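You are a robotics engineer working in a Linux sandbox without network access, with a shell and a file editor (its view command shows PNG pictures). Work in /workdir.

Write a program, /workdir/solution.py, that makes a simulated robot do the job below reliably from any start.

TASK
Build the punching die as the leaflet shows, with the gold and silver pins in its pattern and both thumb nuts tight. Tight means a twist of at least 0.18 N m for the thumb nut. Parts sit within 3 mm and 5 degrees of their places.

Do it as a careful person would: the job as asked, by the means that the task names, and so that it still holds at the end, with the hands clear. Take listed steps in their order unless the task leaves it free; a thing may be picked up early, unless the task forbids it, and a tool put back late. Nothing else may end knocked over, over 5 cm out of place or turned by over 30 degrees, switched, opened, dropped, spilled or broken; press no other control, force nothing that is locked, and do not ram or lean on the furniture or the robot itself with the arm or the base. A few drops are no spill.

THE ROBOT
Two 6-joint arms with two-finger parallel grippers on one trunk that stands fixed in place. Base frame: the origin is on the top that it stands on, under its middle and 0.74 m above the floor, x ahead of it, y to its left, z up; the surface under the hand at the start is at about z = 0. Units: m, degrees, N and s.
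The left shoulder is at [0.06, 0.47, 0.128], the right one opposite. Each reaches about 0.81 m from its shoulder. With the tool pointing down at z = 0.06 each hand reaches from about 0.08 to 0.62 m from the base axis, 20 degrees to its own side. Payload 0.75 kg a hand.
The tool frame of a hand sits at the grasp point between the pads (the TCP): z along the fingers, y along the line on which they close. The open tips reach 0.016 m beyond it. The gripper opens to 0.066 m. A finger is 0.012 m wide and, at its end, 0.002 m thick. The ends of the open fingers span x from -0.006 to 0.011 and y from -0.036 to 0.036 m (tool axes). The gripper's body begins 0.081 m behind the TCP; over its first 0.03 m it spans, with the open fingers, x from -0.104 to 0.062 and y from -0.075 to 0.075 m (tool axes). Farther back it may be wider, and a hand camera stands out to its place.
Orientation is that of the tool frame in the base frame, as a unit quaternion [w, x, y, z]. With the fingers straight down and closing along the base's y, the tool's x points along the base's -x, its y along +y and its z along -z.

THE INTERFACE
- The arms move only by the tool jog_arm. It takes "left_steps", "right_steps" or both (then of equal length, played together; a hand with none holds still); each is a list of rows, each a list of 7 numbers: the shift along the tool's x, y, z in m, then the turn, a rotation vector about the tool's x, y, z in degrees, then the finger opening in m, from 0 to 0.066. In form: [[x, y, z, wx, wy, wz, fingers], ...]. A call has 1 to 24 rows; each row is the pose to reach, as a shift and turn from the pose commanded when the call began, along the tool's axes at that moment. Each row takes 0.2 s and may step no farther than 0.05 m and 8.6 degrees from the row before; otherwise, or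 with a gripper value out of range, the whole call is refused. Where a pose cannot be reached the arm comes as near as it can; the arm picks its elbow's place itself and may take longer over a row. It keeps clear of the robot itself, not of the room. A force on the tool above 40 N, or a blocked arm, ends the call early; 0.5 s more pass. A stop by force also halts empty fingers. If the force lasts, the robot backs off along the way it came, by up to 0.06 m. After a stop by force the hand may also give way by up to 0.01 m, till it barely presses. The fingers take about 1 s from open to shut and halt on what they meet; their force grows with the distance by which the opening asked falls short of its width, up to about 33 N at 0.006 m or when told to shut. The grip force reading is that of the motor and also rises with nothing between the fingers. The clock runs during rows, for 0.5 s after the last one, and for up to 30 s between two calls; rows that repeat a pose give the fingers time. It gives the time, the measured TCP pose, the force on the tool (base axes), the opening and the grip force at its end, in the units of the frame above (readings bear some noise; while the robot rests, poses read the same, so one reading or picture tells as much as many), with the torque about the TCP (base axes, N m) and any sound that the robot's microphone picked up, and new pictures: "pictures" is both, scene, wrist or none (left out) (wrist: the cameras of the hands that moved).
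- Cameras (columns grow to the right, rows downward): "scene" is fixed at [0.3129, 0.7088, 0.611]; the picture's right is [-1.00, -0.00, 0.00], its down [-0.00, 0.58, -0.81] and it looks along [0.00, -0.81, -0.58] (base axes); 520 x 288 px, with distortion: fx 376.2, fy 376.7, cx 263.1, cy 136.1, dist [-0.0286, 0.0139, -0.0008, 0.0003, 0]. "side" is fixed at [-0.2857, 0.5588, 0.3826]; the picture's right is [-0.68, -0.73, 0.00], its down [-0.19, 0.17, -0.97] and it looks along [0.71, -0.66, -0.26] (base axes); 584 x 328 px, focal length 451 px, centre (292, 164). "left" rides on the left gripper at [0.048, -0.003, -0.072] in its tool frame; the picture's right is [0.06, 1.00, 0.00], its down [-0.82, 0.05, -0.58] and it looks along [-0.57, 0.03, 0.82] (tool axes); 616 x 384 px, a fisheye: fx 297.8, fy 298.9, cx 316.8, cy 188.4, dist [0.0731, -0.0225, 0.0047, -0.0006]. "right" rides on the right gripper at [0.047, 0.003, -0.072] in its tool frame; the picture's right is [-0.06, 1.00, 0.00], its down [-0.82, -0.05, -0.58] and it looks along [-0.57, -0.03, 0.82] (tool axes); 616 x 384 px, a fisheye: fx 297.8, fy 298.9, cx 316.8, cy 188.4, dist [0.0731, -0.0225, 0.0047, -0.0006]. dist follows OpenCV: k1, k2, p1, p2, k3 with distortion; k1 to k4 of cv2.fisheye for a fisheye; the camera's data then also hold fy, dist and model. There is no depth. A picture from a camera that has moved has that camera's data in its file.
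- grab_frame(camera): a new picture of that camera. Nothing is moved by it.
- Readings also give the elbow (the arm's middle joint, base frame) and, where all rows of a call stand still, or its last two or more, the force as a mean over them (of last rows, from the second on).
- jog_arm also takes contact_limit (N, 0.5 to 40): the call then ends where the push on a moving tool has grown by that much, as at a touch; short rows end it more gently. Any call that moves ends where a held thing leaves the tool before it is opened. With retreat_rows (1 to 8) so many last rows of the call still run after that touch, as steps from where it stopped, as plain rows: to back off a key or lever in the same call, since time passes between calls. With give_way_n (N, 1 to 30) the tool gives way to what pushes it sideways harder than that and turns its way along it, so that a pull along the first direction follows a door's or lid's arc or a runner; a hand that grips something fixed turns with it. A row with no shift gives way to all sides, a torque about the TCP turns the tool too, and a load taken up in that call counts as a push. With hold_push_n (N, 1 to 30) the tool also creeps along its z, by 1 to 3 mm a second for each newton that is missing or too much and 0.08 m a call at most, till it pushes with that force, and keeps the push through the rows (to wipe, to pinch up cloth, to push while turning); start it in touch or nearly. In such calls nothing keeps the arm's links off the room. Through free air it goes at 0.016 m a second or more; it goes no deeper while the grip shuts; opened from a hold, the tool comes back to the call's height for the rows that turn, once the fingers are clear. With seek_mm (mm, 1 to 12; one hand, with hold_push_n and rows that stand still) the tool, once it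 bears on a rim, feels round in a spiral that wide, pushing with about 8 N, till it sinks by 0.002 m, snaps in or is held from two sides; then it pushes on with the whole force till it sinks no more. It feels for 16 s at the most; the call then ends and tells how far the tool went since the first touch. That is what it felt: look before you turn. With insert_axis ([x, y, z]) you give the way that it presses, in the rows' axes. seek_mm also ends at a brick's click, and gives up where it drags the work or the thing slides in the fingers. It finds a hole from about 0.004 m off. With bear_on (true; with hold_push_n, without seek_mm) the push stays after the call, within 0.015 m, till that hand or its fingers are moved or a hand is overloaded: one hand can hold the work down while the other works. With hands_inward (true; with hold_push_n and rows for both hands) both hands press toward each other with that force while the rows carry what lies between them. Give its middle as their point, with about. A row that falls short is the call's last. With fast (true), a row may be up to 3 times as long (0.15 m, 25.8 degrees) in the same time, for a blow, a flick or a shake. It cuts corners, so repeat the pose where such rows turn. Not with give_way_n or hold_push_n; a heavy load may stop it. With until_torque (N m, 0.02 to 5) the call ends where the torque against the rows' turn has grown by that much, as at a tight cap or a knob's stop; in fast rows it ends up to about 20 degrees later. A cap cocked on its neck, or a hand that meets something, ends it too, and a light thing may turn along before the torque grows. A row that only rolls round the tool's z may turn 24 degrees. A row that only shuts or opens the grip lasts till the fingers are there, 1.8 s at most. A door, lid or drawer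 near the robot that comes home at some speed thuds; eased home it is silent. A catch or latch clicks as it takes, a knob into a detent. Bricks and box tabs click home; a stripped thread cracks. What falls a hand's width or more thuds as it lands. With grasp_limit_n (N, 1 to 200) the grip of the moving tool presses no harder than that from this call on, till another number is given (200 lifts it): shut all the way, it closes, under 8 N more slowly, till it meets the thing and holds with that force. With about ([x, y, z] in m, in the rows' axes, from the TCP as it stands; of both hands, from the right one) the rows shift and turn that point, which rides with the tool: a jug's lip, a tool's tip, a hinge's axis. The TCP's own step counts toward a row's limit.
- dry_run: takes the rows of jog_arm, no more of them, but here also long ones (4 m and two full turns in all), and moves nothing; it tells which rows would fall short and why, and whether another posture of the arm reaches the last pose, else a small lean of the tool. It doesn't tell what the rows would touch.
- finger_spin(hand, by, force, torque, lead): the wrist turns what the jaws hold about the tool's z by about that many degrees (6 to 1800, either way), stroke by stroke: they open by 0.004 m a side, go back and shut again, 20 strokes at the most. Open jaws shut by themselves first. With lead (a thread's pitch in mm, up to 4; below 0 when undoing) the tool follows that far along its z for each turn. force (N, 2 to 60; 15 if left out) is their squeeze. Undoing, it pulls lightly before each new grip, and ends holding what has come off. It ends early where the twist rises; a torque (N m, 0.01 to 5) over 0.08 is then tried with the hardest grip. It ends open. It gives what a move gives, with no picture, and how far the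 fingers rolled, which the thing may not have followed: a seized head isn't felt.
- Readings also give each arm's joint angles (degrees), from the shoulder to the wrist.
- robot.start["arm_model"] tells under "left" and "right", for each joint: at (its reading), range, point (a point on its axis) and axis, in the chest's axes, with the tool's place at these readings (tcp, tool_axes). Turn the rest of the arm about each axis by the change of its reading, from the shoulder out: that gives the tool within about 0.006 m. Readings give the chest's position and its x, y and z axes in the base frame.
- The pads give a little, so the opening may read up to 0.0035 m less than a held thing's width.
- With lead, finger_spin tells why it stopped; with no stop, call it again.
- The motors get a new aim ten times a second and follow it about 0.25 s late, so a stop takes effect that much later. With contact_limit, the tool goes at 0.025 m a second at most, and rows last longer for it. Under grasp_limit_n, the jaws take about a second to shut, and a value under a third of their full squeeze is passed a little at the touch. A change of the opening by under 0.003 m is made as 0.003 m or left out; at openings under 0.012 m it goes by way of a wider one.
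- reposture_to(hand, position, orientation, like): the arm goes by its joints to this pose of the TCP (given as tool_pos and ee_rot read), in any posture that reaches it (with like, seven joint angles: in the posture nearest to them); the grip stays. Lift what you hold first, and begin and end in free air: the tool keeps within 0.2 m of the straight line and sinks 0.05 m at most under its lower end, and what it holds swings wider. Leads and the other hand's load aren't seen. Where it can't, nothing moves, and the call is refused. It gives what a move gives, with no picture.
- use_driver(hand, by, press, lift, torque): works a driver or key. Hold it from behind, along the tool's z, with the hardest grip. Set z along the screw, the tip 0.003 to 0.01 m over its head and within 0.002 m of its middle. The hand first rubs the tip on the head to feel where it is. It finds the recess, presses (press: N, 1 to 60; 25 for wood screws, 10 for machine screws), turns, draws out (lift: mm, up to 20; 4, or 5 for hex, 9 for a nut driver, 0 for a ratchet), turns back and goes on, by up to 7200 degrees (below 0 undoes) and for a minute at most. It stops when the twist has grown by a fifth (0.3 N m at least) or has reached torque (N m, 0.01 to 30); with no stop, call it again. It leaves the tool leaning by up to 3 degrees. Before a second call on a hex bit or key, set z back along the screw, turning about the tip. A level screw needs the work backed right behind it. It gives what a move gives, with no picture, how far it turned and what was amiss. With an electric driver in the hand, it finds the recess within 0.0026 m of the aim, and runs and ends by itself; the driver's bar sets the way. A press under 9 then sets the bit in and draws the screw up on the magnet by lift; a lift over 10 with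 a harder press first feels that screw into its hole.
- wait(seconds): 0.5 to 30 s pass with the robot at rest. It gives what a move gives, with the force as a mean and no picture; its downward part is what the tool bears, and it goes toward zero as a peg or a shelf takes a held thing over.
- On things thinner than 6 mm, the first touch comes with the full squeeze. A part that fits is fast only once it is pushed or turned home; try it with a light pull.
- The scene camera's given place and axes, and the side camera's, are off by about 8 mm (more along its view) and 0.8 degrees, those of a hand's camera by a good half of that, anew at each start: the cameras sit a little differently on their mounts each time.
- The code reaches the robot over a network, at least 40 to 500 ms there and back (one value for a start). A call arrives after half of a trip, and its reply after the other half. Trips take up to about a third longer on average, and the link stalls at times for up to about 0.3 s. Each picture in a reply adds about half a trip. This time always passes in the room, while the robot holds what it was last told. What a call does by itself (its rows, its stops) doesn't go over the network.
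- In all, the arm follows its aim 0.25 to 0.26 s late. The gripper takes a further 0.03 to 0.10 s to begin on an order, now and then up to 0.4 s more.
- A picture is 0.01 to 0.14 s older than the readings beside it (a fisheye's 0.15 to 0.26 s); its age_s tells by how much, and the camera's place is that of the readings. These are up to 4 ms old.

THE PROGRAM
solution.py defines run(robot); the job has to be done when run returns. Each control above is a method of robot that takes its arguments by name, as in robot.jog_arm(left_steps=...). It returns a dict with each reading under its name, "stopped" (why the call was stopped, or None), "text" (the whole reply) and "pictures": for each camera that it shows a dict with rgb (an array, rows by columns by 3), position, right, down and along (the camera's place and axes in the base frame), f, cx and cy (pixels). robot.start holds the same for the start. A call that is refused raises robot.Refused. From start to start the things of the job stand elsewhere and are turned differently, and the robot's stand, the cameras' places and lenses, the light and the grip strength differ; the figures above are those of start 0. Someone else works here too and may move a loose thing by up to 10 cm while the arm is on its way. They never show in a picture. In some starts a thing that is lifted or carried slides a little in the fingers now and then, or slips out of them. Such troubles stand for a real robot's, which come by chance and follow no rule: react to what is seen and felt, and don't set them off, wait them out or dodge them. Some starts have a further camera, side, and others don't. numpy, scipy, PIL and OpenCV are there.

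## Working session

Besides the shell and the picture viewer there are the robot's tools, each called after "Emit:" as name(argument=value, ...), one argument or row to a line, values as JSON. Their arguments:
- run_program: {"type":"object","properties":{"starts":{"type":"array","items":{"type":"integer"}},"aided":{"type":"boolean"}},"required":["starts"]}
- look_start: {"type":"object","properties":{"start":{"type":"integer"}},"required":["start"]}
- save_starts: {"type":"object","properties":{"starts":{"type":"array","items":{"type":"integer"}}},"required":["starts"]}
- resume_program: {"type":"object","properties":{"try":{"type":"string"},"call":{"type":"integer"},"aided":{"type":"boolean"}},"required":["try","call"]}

Start 0 reads:
time_s: 0.0
left_tool_pos: [0.3134, 0.166, 0.2817]
left_ee_rot: [-0.004, -0.001, 1.0, 0.004]
left_ft_force: [0.1, -0.8, 0.0]
left_moment: [-0.01, 0.02, 0.0]
left_grip_width: 0.066
left_gripper_force: 0.0
left_joint angles: [50.2, 9.0, 0.0, 68.2, 0.1, 103.5, 50.2]
left_elbow: [0.1281, 0.3891, 0.415]
right_tool_pos: [0.3323, -0.1233, 0.2159]
right_ee_rot: [-0.003, -0.001, 1.0, -0.004]
right_ft_force: [-0.6, 0.0, 0.4]
right_moment: [0.01, 0.01, -0.01]
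right_grip_width: 0.066
right_gripper_force: 0.0
right_joint angles: [51.9, 16.8, 0.0, 69.8, 0.0, 94.1, 51.7]
right_elbow: [0.149, -0.3571, 0.398]
chest position: [0.0, -0.0001, 0.1278]
chest axes: [[1.0, 0.0, 0.0], [0.0, 1.0, 0.0], [0.0, 0.0, 1.0]]
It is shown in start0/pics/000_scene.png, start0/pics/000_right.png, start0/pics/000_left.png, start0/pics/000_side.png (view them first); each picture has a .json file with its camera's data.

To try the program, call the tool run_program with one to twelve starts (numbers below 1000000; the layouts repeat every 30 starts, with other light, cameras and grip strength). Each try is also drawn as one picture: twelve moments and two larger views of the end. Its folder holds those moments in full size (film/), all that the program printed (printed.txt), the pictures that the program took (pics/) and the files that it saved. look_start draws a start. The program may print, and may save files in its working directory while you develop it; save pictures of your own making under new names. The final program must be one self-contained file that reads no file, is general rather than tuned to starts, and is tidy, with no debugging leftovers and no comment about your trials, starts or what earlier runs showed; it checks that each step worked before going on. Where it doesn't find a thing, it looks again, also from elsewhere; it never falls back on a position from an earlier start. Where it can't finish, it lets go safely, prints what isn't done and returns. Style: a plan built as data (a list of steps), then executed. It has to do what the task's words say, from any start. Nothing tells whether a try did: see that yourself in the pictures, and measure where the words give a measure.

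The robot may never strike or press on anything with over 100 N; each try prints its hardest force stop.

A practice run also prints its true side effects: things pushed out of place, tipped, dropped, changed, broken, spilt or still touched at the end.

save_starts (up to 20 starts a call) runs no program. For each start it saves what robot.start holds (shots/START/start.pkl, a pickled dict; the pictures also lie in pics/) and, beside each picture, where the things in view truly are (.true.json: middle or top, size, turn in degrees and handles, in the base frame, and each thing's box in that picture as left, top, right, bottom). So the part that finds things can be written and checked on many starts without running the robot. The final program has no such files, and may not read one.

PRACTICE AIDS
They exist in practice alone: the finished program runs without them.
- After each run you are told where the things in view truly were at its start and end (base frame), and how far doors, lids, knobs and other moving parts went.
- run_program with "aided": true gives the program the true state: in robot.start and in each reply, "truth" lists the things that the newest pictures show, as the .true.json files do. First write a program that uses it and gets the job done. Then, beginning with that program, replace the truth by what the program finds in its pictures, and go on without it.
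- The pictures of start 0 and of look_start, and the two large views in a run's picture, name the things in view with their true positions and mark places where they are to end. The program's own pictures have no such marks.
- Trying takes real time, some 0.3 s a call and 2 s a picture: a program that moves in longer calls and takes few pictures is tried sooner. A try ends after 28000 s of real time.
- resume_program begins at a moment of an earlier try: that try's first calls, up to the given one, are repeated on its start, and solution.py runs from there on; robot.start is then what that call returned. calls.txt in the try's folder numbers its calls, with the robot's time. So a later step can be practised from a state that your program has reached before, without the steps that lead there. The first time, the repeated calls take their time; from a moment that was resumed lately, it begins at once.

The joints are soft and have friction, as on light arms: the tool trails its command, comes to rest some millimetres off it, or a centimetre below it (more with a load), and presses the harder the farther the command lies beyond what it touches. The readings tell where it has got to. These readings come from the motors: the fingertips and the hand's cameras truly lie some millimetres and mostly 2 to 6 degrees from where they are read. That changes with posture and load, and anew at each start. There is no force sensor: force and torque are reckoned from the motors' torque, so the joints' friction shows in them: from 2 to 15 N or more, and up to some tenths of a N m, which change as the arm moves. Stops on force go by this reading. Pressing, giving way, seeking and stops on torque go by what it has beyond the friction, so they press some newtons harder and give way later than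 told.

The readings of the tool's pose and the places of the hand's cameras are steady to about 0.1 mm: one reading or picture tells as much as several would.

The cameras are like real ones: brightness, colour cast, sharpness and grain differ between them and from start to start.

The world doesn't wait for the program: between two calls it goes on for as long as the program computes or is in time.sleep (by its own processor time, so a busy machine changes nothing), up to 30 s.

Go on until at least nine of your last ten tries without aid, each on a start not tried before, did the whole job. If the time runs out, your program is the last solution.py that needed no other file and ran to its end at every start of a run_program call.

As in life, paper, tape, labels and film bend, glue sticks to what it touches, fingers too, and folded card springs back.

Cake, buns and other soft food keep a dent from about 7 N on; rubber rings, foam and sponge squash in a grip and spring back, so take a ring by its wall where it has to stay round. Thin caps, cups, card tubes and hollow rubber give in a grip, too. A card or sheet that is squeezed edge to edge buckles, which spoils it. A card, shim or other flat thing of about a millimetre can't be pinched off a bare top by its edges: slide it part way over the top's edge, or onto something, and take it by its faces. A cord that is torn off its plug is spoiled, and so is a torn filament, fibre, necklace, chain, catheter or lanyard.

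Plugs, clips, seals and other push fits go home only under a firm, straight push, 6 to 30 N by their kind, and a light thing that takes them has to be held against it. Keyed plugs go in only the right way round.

```bash
cd /workdir; ls -laR . | head -60; nproc; free -g; python3 -V; cat start0/pics/*.json
```

```text
.:
total 16
drwxr-xr-x  4 agent agent 4096 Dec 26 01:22 .
drwxr-xr-x 22 root  root  4096 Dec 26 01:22 ..
drwxr-xr-x  2 agent agent 4096 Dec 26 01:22 pics
drwxr-xr-x  3 agent agent 4096 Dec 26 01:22 start0

./pics:
total 8
drwxr-xr-x 2 agent agent 4096 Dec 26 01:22 .
drwxr-xr-x 4 agent agent 4096 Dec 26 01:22 ..

./start0:
total 12
drwxr-xr-x 3 agent agent 4096 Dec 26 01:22 .
drwxr-xr-x 4 agent agent 4096 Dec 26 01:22 ..
drwxr-xr-x 2 agent agent 4096 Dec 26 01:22 pics

./start0/pics:
total 1264
drwxr-xr-x 2 agent agent   4096 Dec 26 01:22 .
drwxr-xr-x 3 agent agent   4096 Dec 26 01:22 ..
-rw-r--r-- 1 agent agent    273 Jan  1  1970 000_left.json
-rw-r--r-- 1 agent agent 374125 Jan  1  1970 000_left.png
-rw-r--r-- 1 agent agent    276 Jan  1  1970 000_right.json
-rw-r--r-- 1 agent agent 338022 Jan  1  1970 000_right.png
-rw-r--r-- 1 agent agent    273 Jan  1  1970 000_scene.json
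-rw-r--r-- 1 agent agent 260368 Jan  1  1970 000_scene.png
-rw-r--r-- 1 agent agent    198 Jan  1  1970 000_side.json
-rw-r--r-- 1 agent agent 289763 Jan  1  1970 000_side.png
2
               total        used        free      shared  buff/cache   available
Mem:               3           0           3           0           0           3
Swap:              0           0           0
Python 3.13.15
{"position": [0.2661, 0.1621, 0.3537], "right": [-0.06, 0.9982, 0.0091], "down": [0.8212, 0.0442, 0.5689], "along": [0.5675, 0.0416, -0.8223], "f": 297.8, "cx": 316.8, "cy": 188.4, "fy": 298.9, "dist": [0.0731, -0.0225, 0.0047, -0.0006], "model": "fisheye", "age_s": 0.213}{"position": [0.2849, -0.1195, 0.2882], "right": [0.0596, 0.9982, -0.0094], "down": [0.8205, -0.0436, 0.57], "along": [0.5686, -0.0416, -0.8215], "f": 297.8, "cx": 316.8, "cy": 188.4, "fy": 298.9, "dist": [0.0731, -0.0225, 0.0047, -0.0006], "model": "fisheye", "age_s": 0.242}{"position": [0.3129, 0.7088, 0.611], "right": [-1.0, -0.0036, 0.0], "down": [-0.0021, 0.5802, -0.8145], "along": [0.003, -0.8145, -0.5802], "f": 376.2, "cx": 263.1, "cy": 136.1, "fy": 376.7, "dist": [-0.0286, 0.0139, -0.0008, 0.0003, 0], "model": "radial", "age_s": 0.094}{"position": [-0.2857, 0.5588, 0.3826], "right": [-0.6802, -0.733, 0.0], "down": [-0.1876, 0.174, -0.9667], "along": [0.7086, -0.6576, -0.2559], "f": 450.6, "cx": 292.0, "cy": 164.0, "age_s": 0.106}
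```

View /workdir/start0/pics/000_scene.png

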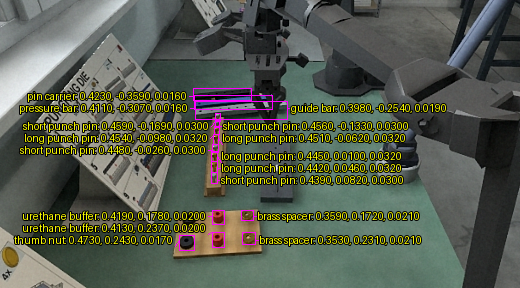

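View /workdir/start0/pics/000_right.png

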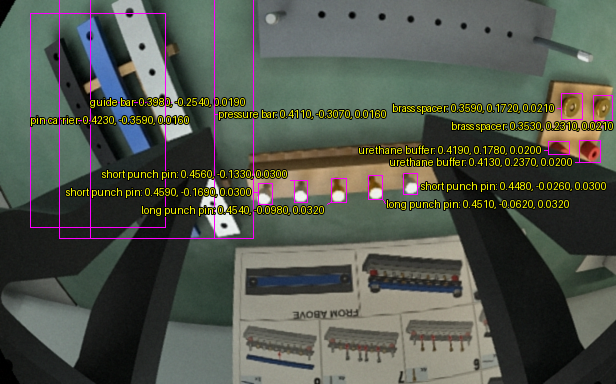

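View /workdir/start0/pics/000_left.png

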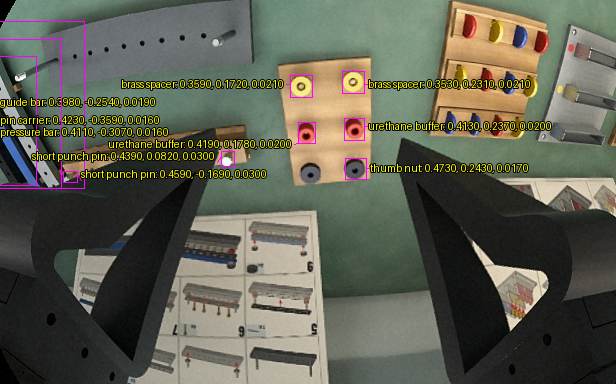

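View /workdir/start0/pics/000_side.png

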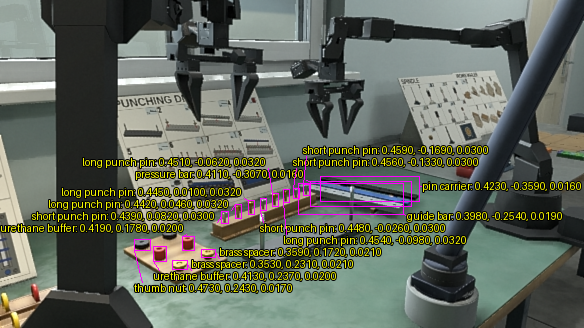

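Emit:
save_starts(
  starts=[0,1,2,3,4,5,6,7,8,9,10,11,12,13,14],
)

```text
shots/0: start.pkl, pics/000_scene.true.json, pics/000_right.true.json, pics/000_left.true.json, pics/000_side.true.json
shots/1: start.pkl, pics/000_scene.true.json, pics/000_right.true.json, pics/000_left.true.json, pics/000_side.true.json
shots/2: start.pkl, pics/000_scene.true.json, pics/000_right.true.json, pics/000_left.true.json, pics/000_side.true.json
shots/3: start.pkl, pics/000_scene.true.json, pics/000_right.true.json, pics/000_left.true.json, pics/000_side.true.json
shots/4: start.pkl, pics/000_scene.true.json, pics/000_right.true.json, pics/000_left.true.json, pics/000_side.true.json
shots/5: start.pkl, pics/000_scene.true.json, pics/000_right.true.json, pics/000_left.true.json, pics/000_side.true.json
shots/6: start.pkl, pics/000_scene.true.json, pics/000_right.true.json, pics/000_left.true.json, pics/000_side.true.json
shots/7: start.pkl, pics/000_scene.true.json, pics/000_right.true.json, pics/000_left.true.json, pics/000_side.true.json
shots/8: start.pkl, pics/000_scene.true.json, pics/000_right.true.json, pics/000_left.true.json, pics/000_side.true.json
shots/9: start.pkl, pics/000_scene.true.json, pics/000_right.true.json, pics/000_left.true.json, pics/000_side.true.json
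shots/10: start.pkl, pics/000_scene.true.json, pics/000_right.true.json, pics/000_left.true.json, pics/000_side.true.json
shots/11: start.pkl, pics/000_scene.true.json, pics/000_right.true.json, pics/000_left.true.json, pics/000_side.true.json
shots/12: start.pkl, pics/000_scene.true.json, pics/000_right.true.json, pics/000_left.true.json, pics/000_side.true.json
shots/13: start.pkl, pics/000_scene.true.json, pics/000_right.true.json, pics/000_left.true.json, pics/000_side.true.json
shots/14: start.pkl, pics/000_scene.true.json, pics/000_right.true.json, pics/000_left.true.json, pics/000_side.true.json
```

```bash
cd /workdir; find . -type f | head -40; pip list 2>/dev/null
```

```text
./shots/3/start.pkl
./shots/3/pics/000_scene.png
./shots/3/pics/000_left.json
./shots/3/pics/000_left.png
./shots/3/pics/000_side.true.json
./shots/3/pics/000_scene.json
./shots/3/pics/000_scene.true.json
./shots/3/pics/000_right.true.json
./shots/3/pics/000_right.png
./shots/3/pics/000_left.true.json
./shots/3/pics/000_side.json
./shots/3/pics/000_right.json
./shots/3/pics/000_side.png
./shots/8/start.pkl
./shots/8/pics/000_scene.png
./shots/8/pics/000_left.json
./shots/8/pics/000_left.png
./shots/8/pics/000_side.true.json
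./shots/8/pics/000_scene.json
./shots/8/pics/000_scene.true.json
./shots/8/pics/000_right.true.json
./shots/8/pics/000_right.png
./shots/8/pics/000_left.true.json
./shots/8/pics/000_side.json
./shots/8/pics/000_right.json
./shots/8/pics/000_side.png
./shots/5/start.pkl
./shots/5/pics/000_scene.png
./shots/5/pics/000_left.json
./shots/5/pics/000_left.png
./shots/5/pics/000_side.true.json
./shots/5/pics/000_scene.json
./shots/5/pics/000_scene.true.json
./shots/5/pics/000_right.true.json
./shots/5/pics/000_right.png
./shots/5/pics/000_left.true.json
./shots/5/pics/000_side.json
./shots/5/pics/000_right.json
./shots/5/pics/000_side.png
./shots/9/start.pkl
```

Emit:
save_starts(
  starts=[15,16,17,18,19,20,21,22,23,24,25,26,27,28,29],
)

```text
shots/15: start.pkl, pics/000_scene.true.json, pics/000_right.true.json, pics/000_left.true.json, pics/000_side.true.json
shots/16: start.pkl, pics/000_scene.true.json, pics/000_right.true.json, pics/000_left.true.json, pics/000_side.true.json
shots/17: start.pkl, pics/000_scene.true.json, pics/000_right.true.json, pics/000_left.true.json, pics/000_side.true.json
shots/18: start.pkl, pics/000_scene.true.json, pics/000_right.true.json, pics/000_left.true.json, pics/000_side.true.json
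shots/19: start.pkl, pics/000_scene.true.json, pics/000_right.true.json, pics/000_left.true.json, pics/000_side.true.json
shots/20: start.pkl, pics/000_scene.true.json, pics/000_right.true.json, pics/000_left.true.json, pics/000_side.true.json
shots/21: start.pkl, pics/000_scene.true.json, pics/000_right.true.json, pics/000_left.true.json, pics/000_side.true.json
shots/22: start.pkl, pics/000_scene.true.json, pics/000_right.true.json, pics/000_left.true.json, pics/000_side.true.json
shots/23: start.pkl, pics/000_scene.true.json, pics/000_right.true.json, pics/000_left.true.json, pics/000_side.true.json
shots/24: start.pkl, pics/000_scene.true.json, pics/000_right.true.json, pics/000_left.true.json, pics/000_side.true.json
shots/25: start.pkl, pics/000_scene.true.json, pics/000_right.true.json, pics/000_left.true.json, pics/000_side.true.json
shots/26: start.pkl, pics/000_scene.true.json, pics/000_right.true.json, pics/000_left.true.json, pics/000_side.true.json
shots/27: start.pkl, pics/000_scene.true.json, pics/000_right.true.json, pics/000_left.true.json, pics/000_side.true.json
shots/28: start.pkl, pics/000_scene.true.json, pics/000_right.true.json, pics/000_left.true.json, pics/000_side.true.json
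shots/29: start.pkl, pics/000_scene.true.json, pics/000_right.true.json, pics/000_left.true.json, pics/000_side.true.json
```

```bash
cd /workdir; python3 -c "
import pickle,pprint,numpy as np
d=pickle.load(open('shots/0/start.pkl','rb'))
for k,v in d.items():
    if k=='pictures':
        for c,p in v.items(): print(c,{a:(b.shape if a=='rgb' else b) for a,b in p.items()})
    else: print(k, v)
"; cat shots/0/pics/000_scene.true.json; echo; cat shots/0/pics/000_left.true.json; python3 -c "import cv2,scipy,numpy;print(cv2.__version__,scipy.__version__,numpy.__version__)"; python3 -c "import matplotlib"; python3 -c "import mujoco"; python3 -c "import numba"; which gcc cc
```

```text
stopped None
text time_s: 0.0
left_tool_pos: [0.3134, 0.166, 0.2817]
left_ee_rot: [-0.004, -0.001, 1.0, 0.004]
left_ft_force: [0.1, -0.8, 0.0]
left_moment: [-0.01, 0.02, 0.0]
left_grip_width: 0.066
left_gripper_force: 0.0
left_joint angles: [50.2, 9.0, 0.0, 68.2, 0.1, 103.5, 50.2]
left_elbow: [0.1281, 0.3891, 0.415]
right_tool_pos: [0.3323, -0.1233, 0.2159]
right_ee_rot: [-0.003, -0.001, 1.0, -0.004]
right_ft_force: [-0.6, 0.0, 0.4]
right_moment: [0.01, 0.01, -0.01]
right_grip_width: 0.066
right_gripper_force: 0.0
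right_joint angles: [51.9, 16.8, 0.0, 69.8, 0.0, 94.1, 51.7]
right_elbow: [0.149, -0.3571, 0.398]
chest position: [0.0, -0.0001, 0.1278]
chest axes: [[1.0, 0.0, 0.0], [0.0, 1.0, 0.0], [0.0, 0.0, 1.0]]
time_s 0.0
left_tool_pos [0.3134, 0.166, 0.2817]
left_ee_rot [-0.004, -0.001, 1.0, 0.004]
left_ft_force [0.1, -0.8, 0.0]
left_moment [-0.01, 0.02, 0.0]
left_grip_width 0.066
left_gripper_force 0.0
left_joint angles [50.2, 9.0, 0.0, 68.2, 0.1, 103.5, 50.2]
left_elbow [0.1281, 0.3891, 0.415]
right_tool_pos [0.3323, -0.1233, 0.2159]
right_ee_rot [-0.003, -0.001, 1.0, -0.004]
right_ft_force [-0.6, 0.0, 0.4]
right_moment [0.01, 0.01, -0.01]
right_grip_width 0.066
right_gripper_force 0.0
right_joint angles [51.9, 16.8, 0.0, 69.8, 0.0, 94.1, 51.7]
right_elbow [0.149, -0.3571, 0.398]
chest position [0.0, -0.0001, 0.1278]
chest axes [[1.0, 0.0, 0.0], [0.0, 1.0, 0.0], [0.0, 0.0, 1.0]]
scene {'position': array([0.3129, 0.7088, 0.611 ]), 'right': array([-1.    , -0.0036,  0.    ]), 'down': array([-0.0021,  0.5802, -0.8145]), 'along': array([ 0.003 , -0.8145, -0.5802]), 'f': 376.2, 'cx': 263.1, 'cy': 136.1, 'fy': 376.7, 'dist': array([-0.0286,  0.0139, -0.0008,  0.0003,  0.    ]), 'model': 'radial', 'age_s': 0.094, 'rgb': (288, 520, 3)}
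right {'position': array([ 0.2849, -0.1195,  0.2882]), 'right': array([ 0.0596,  0.9982, -0.0094]), 'down': array([ 0.8205, -0.0436,  0.57  ]), 'along': array([ 0.5686, -0.0416, -0.8215]), 'f': 297.8, 'cx': 316.8, 'cy': 188.4, 'fy': 298.9, 'dist': array([ 0.0731, -0.0225,  0.0047, -0.0006]), 'model': 'fisheye', 'age_s': 0.242, 'rgb': (384, 616, 3)}
left {'position': array([0.2661, 0.1621, 0.3537]), 'right': array([-0.06  ,  0.9982,  0.0091]), 'down': array([0.8212, 0.0442, 0.5689]), 'along': array([ 0.5675,  0.0416, -0.8223]), 'f': 297.8, 'cx': 316.8, 'cy': 188.4, 'fy': 298.9, 'dist': array([ 0.0731, -0.0225,  0.0047, -0.0006]), 'model': 'fisheye', 'age_s': 0.213, 'rgb': (384, 616, 3)}
side {'position': array([-0.2857,  0.5588,  0.3826]), 'right': array([-0.6802, -0.733 ,  0.    ]), 'down': array([-0.1876,  0.174 , -0.9667]), 'along': array([ 0.7086, -0.6576, -0.2559]), 'f': 450.6, 'cx': 292.0, 'cy': 164.0, 'age_s': 0.106, 'rgb': (328, 584, 3)}
arm_model {'left': {'at': [50.17, 8.98, 0.0, 68.25, 0.08, 103.48, 50.21], 'range': [[-175.0, 175.0], [-104.0, 70.0], [0.0, 0.0], [2.0, 178.0], [-175.0, 175.0], [-105.0, 126.0], [-175.0, 175.0]], 'point': [[0.06, 0.47, -0.048], [0.06, 0.47, 0.0], [0.06, 0.47, 0.0], [0.1277, 0.3889, 0.2871], [0.2526, 0.2391, 0.3313], [0.3151, 0.1642, 0.3534], [0.3141, 0.1651, 0.2486]], 'axis': [[0.0, 0.0, -1.0], [0.768, 0.6405, 0.0], [0.0, 0.0, 0.0], [0.768, 0.6405, 0.0], [-0.6246, 0.749, -0.221], [0.7682, 0.6403, -0.0014], [0.009, -0.0087, 0.9999]], 'slides': [False, False, False, False, False, False, False], 'tcp': [0.3134, 0.1659, 0.1536], 'tool_axes': [[-1.0, -0.0012, 0.0082], [-0.0011, 1.0, 0.0087], [-0.0082, 0.0087, -0.9999]]}, 'right': {'at': [51.85, 16.79, 0.0, 69.83, 0.02, 94.06, 51.73], 'range': [[-175.0, 175.0], [-104.0, 70.0], [0.0, 0.0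], [2.0, 178.0], [-175.0, 175.0], [-105.0, 126.0], [-175.0, 175.0]], 'point': [[0.06, -0.47, -0.048], [0.06, -0.47, 0.0], [0.06, -0.47, 0.0], [0.1487, -0.357, 0.2701], [0.2721, -0.2, 0.2819], [0.3337, -0.1215, 0.2878], [0.3329, -0.1225, 0.183]], 'axis': [[0.0, 0.0, 1.0], [-0.7864, 0.6177, 0.0], [0.0, 0.0, 0.0], [-0.7864, 0.6177, 0.0], [0.6166, 0.785, 0.059], [-0.7864, 0.6177, 0.0004], [-0.0076, -0.0091, -0.9999]], 'slides': [False, False, False, False, False, False, False], 'tcp': [0.3323, -0.1233, 0.088], 'tool_axes': [[-1.0, -0.0014, 0.0068], [-0.0014, 1.0, -0.0091], [-0.0068, -0.0091, -0.9999]]}}
{"time_s": 0.0, "things": [{"name": "guide bar", "centre": [0.398, -0.254, 0.019], "size": [0.274, 0.03, 0.014], "yaw": 13.0, "tilt": 0, "foot_top_z": [0.012, 0.026], "box": [195, 101, 287, 119]}, {"name": "pin carrier", "centre": [0.423, -0.359, 0.016], "size": [0.274, 0.026, 0.008], "yaw": 13.0, "tilt": 0, "foot_top_z": [0.012, 0.02], "box": [193, 88, 251, 100]}, {"name": "pressure bar", "centre": [0.411, -0.307, 0.016], "size": [0.274, 0.024, 0.008], "yaw": 13.0, "tilt": 0, "foot_top_z": [0.012, 0.02], "box": [194, 95, 272, 109]}, {"name": "long punch pin", "centre": [0.442, 0.046, 0.032], "size": [0.013, 0.013, 0.051], "yaw": -85.0, "tilt": 0, "foot_top_z": [0.006, 0.057], "box": [211, 161, 217, 172]}, {"name": "short punch pin", "centre": [0.439, 0.082, 0.03], "size": [0.013, 0.013, 0.047], "yaw": -85.0, "tilt": 0, "foot_top_z": [0.006, 0.053], "box": [211, 172, 217, 183]}, {"name": "long punch pin", "centre": [0.445, 0.01, 0.032], "size": [0.013, 0.013, 0.051], "yaw": -85.0, "tilt": 0, "foot_top_z": [0.006, 0.057], "box": [211, 151, 217, 161]}, {"name": "short punch pin", "centre": [0.448, -0.026, 0.03], "size": [0.013, 0.013, 0.047], "yaw": -85.0, "tilt": 0, "foot_top_z":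 [0.006, 0.053], "box": [212, 144, 218, 152]}, {"name": "short punch pin", "centre": [0.456, -0.133, 0.03], "size": [0.013, 0.013, 0.047], "yaw": -85.0, "tilt": 0, "foot_top_z": [0.006, 0.053], "box": [215, 120, 219, 127]}, {"name": "long punch pin", "centre": [0.451, -0.062, 0.032], "size": [0.013, 0.013, 0.051], "yaw": -85.0, "tilt": 0, "foot_top_z": [0.006, 0.057], "box": [213, 134, 218, 144]}, {"name": "short punch pin", "centre": [0.459, -0.169, 0.03], "size": [0.013, 0.013, 0.047], "yaw": -85.0, "tilt": 0, "foot_top_z": [0.006, 0.053], "box": [215, 113, 220, 121]}, {"name": "long punch pin", "centre": [0.454, -0.098, 0.032], "size": [0.013, 0.013, 0.051], "yaw": -85.0, "tilt": 0, "foot_top_z": [0.006, 0.057], "box": [214, 126, 219, 134]}, {"name": "brass spacer", "centre": [0.353, 0.231, 0.021], "size": [0.025, 0.024, 0.005], "yaw": -84.0, "tilt": 0, "foot_top_z": [0.018, 0.023], "box": [242, 232, 255, 244]}, {"name": "urethane buffer", "centre": [0.413, 0.237, 0.02], "size": [0.021, 0.02, 0.02], "yaw": -84.0, "tilt": 0, "foot_top_z": [0.01, 0.03], "box": [212, 232, 224, 247]}, {"name": "brass spacer", "centre": [0.359, 0.172, 0.021], "size": [0.025, 0.024, 0.005], "yaw": -84.0, "tilt": 0, "foot_top_z": [0.018, 0.023], "box": [241, 210, 253, 220]}, {"name": "urethane buffer", "centre": [0.419, 0.178, 0.02], "size": [0.021, 0.02, 0.02], "yaw": -84.0, "tilt": 0, "foot_top_z": [0.01, 0.03], "box": [212, 210, 224, 224]}, {"name": "thumb nut", "centre": [0.473, 0.243, 0.017], "size": [0.028, 0.028, 0.014], "yaw": 96.0, "tilt": 0, "foot_top_z": [0.01, 0.024], "box": [179, 235, 194, 250]}]}
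{"time_s": 0.0, "things": [{"name": "guide bar", "centre": [0.398, -0.254, 0.019], "size": [0.274, 0.03, 0.014], "yaw": 13.0, "tilt": 0, "foot_top_z": [0.012, 0.026], "box": [-31, 21, 84, 188]}, {"name": "pin carrier", "centre": [0.423, -0.359, 0.016], "size": [0.274, 0.026, 0.008], "yaw": 13.0, "tilt": 0, "foot_top_z": [0.012, 0.02], "box": [-43, 56, 36, 185]}, {"name": "pressure bar", "centre": [0.411, -0.307, 0.016], "size": [0.274, 0.024, 0.008], "yaw": 13.0, "tilt": 0, "foot_top_z": [0.012, 0.02], "box": [-40, 39, 61, 188]}, {"name": "long punch pin", "centre": [0.442, 0.046, 0.032], "size": [0.013, 0.013, 0.051], "yaw": -85.0, "tilt": 0, "foot_top_z": [0.006, 0.057]}, {"name": "short punch pin", "centre": [0.439, 0.082, 0.03], "size": [0.013, 0.013, 0.047], "yaw": -85.0, "tilt": 0, "foot_top_z": [0.006, 0.053], "box": [221, 151, 234, 166]}, {"name": "long punch pin", "centre": [0.445, 0.01, 0.032], "size": [0.013, 0.013, 0.051], "yaw": -85.0, "tilt": 0, "foot_top_z": [0.006, 0.057]}, {"name": "short punch pin", "centre": [0.448, -0.026, 0.03], "size": [0.013, 0.013, 0.047], "yaw": -85.0, "tilt": 0, "foot_top_z": [0.006, 0.053]}, {"name": "short punch pin", "centre": [0.456, -0.133, 0.03], "size": [0.013, 0.013, 0.047], "yaw": -85.0, "tilt": 0, "foot_top_z": [0.006, 0.053]}, {"name": "long punch pin", "centre": [0.451, -0.062, 0.032], "size": [0.013, 0.013, 0.051], "yaw": -85.0, "tilt": 0, "foot_top_z": [0.006, 0.057]}, {"name": "short punch pin", "centre": [0.459, -0.169, 0.03], "size": [0.013, 0.013, 0.047], "yaw": -85.0, "tilt": 0, "foot_top_z": [0.006, 0.053], "box": [63, 171, 77, 182]}, {"name": "long punch pin", "centre": [0.454, -0.098, 0.032], "size": [0.013, 0.013, 0.051], "yaw": -85.0, "tilt": 0, "foot_top_z": [0.006, 0.057]}, {"name": "brass spacer", "centre":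 [0.353, 0.231, 0.021], "size": [0.025, 0.024, 0.005], "yaw": -84.0, "tilt": 0, "foot_top_z": [0.018, 0.023], "box": [342, 71, 364, 93]}, {"name": "urethane buffer", "centre": [0.413, 0.237, 0.02], "size": [0.021, 0.02, 0.02], "yaw": -84.0, "tilt": 0, "foot_top_z": [0.01, 0.03], "box": [344, 118, 364, 140]}, {"name": "brass spacer", "centre": [0.359, 0.172, 0.021], "size": [0.025, 0.024, 0.005], "yaw": -84.0, "tilt": 0, "foot_top_z": [0.018, 0.023], "box": [290, 75, 312, 97]}, {"name": "urethane buffer", "centre": [0.419, 0.178, 0.02], "size": [0.021, 0.02, 0.02], "yaw": -84.0, "tilt": 0, "foot_top_z": [0.01, 0.03], "box": [298, 122, 315, 143]}, {"name": "thumb nut", "centre": [0.473, 0.243, 0.017], "size": [0.028, 0.028, 0.014], "yaw": 96.0, "tilt": 0, "foot_top_z": [0.01, 0.024], "box": [345, 158, 366, 179]}]}4.12.0 1.16.1 2.3.5Traceback (most recent call last):
  File "<string>", line 1, in <module>
    import matplotlib
ModuleNotFoundError: No module named 'matplotlib'
Traceback (most recent call last):
  File "<string>", line 1, in <module>
    import numba
ModuleNotFoundError: No module named 'numba'
which: no gcc in (/usr/local/sbin:/usr/local/bin:/usr/sbin:/usr/bin:/sbin:/bin)
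which: no cc in (/usr/local/sbin:/usr/local/bin:/usr/sbin:/usr/bin:/sbin:/bin)
```

```bash
cd /workdir; mkdir -p tools v; cat > tools/mont.py <<'E'
import sys,cv2,numpy as np
def mont(files,out,cols,scale=1.0,label=True):
    ims=[]
    for f in files:
        im=cv2.imread(f) if isinstance(f,str) else f
        if im is None: im=np.zeros((100,100,3),np.uint8)
        if scale!=1: im=cv2.resize(im,None,fx=scale,fy=scale,interpolation=cv2.INTER_CUBIC if scale>1 else cv2.INTER_AREA)
        im=im.copy()
        if label and isinstance(f,str): cv2.putText(im,f[-34:],(3,12),0,0.42,(0,255,255),1)
        ims.append(im)
    h=max(i.shape[0] for i in ims);w=max(i.shape[1] for i in ims)
    rows=(len(ims)+cols-1)//cols
    o=np.zeros((rows*h,cols*w,3),np.uint8)
    for k,i in enumerate(ims): o[k//cols*h:k//cols*h+i.shape[0],k%cols*w:k%cols*w+i.shape[1]]=i
    cv2.imwrite(out,o)
if __name__=='__main__':
    mont(sys.argv[4:],sys.argv[1],int(sys.argv[2]),float(sys.argv[3]))
E
python3 tools/mont.py v/a.png 2 1.6 shots/0/pics/000_{scene,side,left,right}.png
python3 tools/mont.py v/b.png 4 1 shots/{1,2,3,4,5,6,7,8,9,10,11,12,13,14,15,16}/pics/000_scene.png
```

```text
(no output)
```

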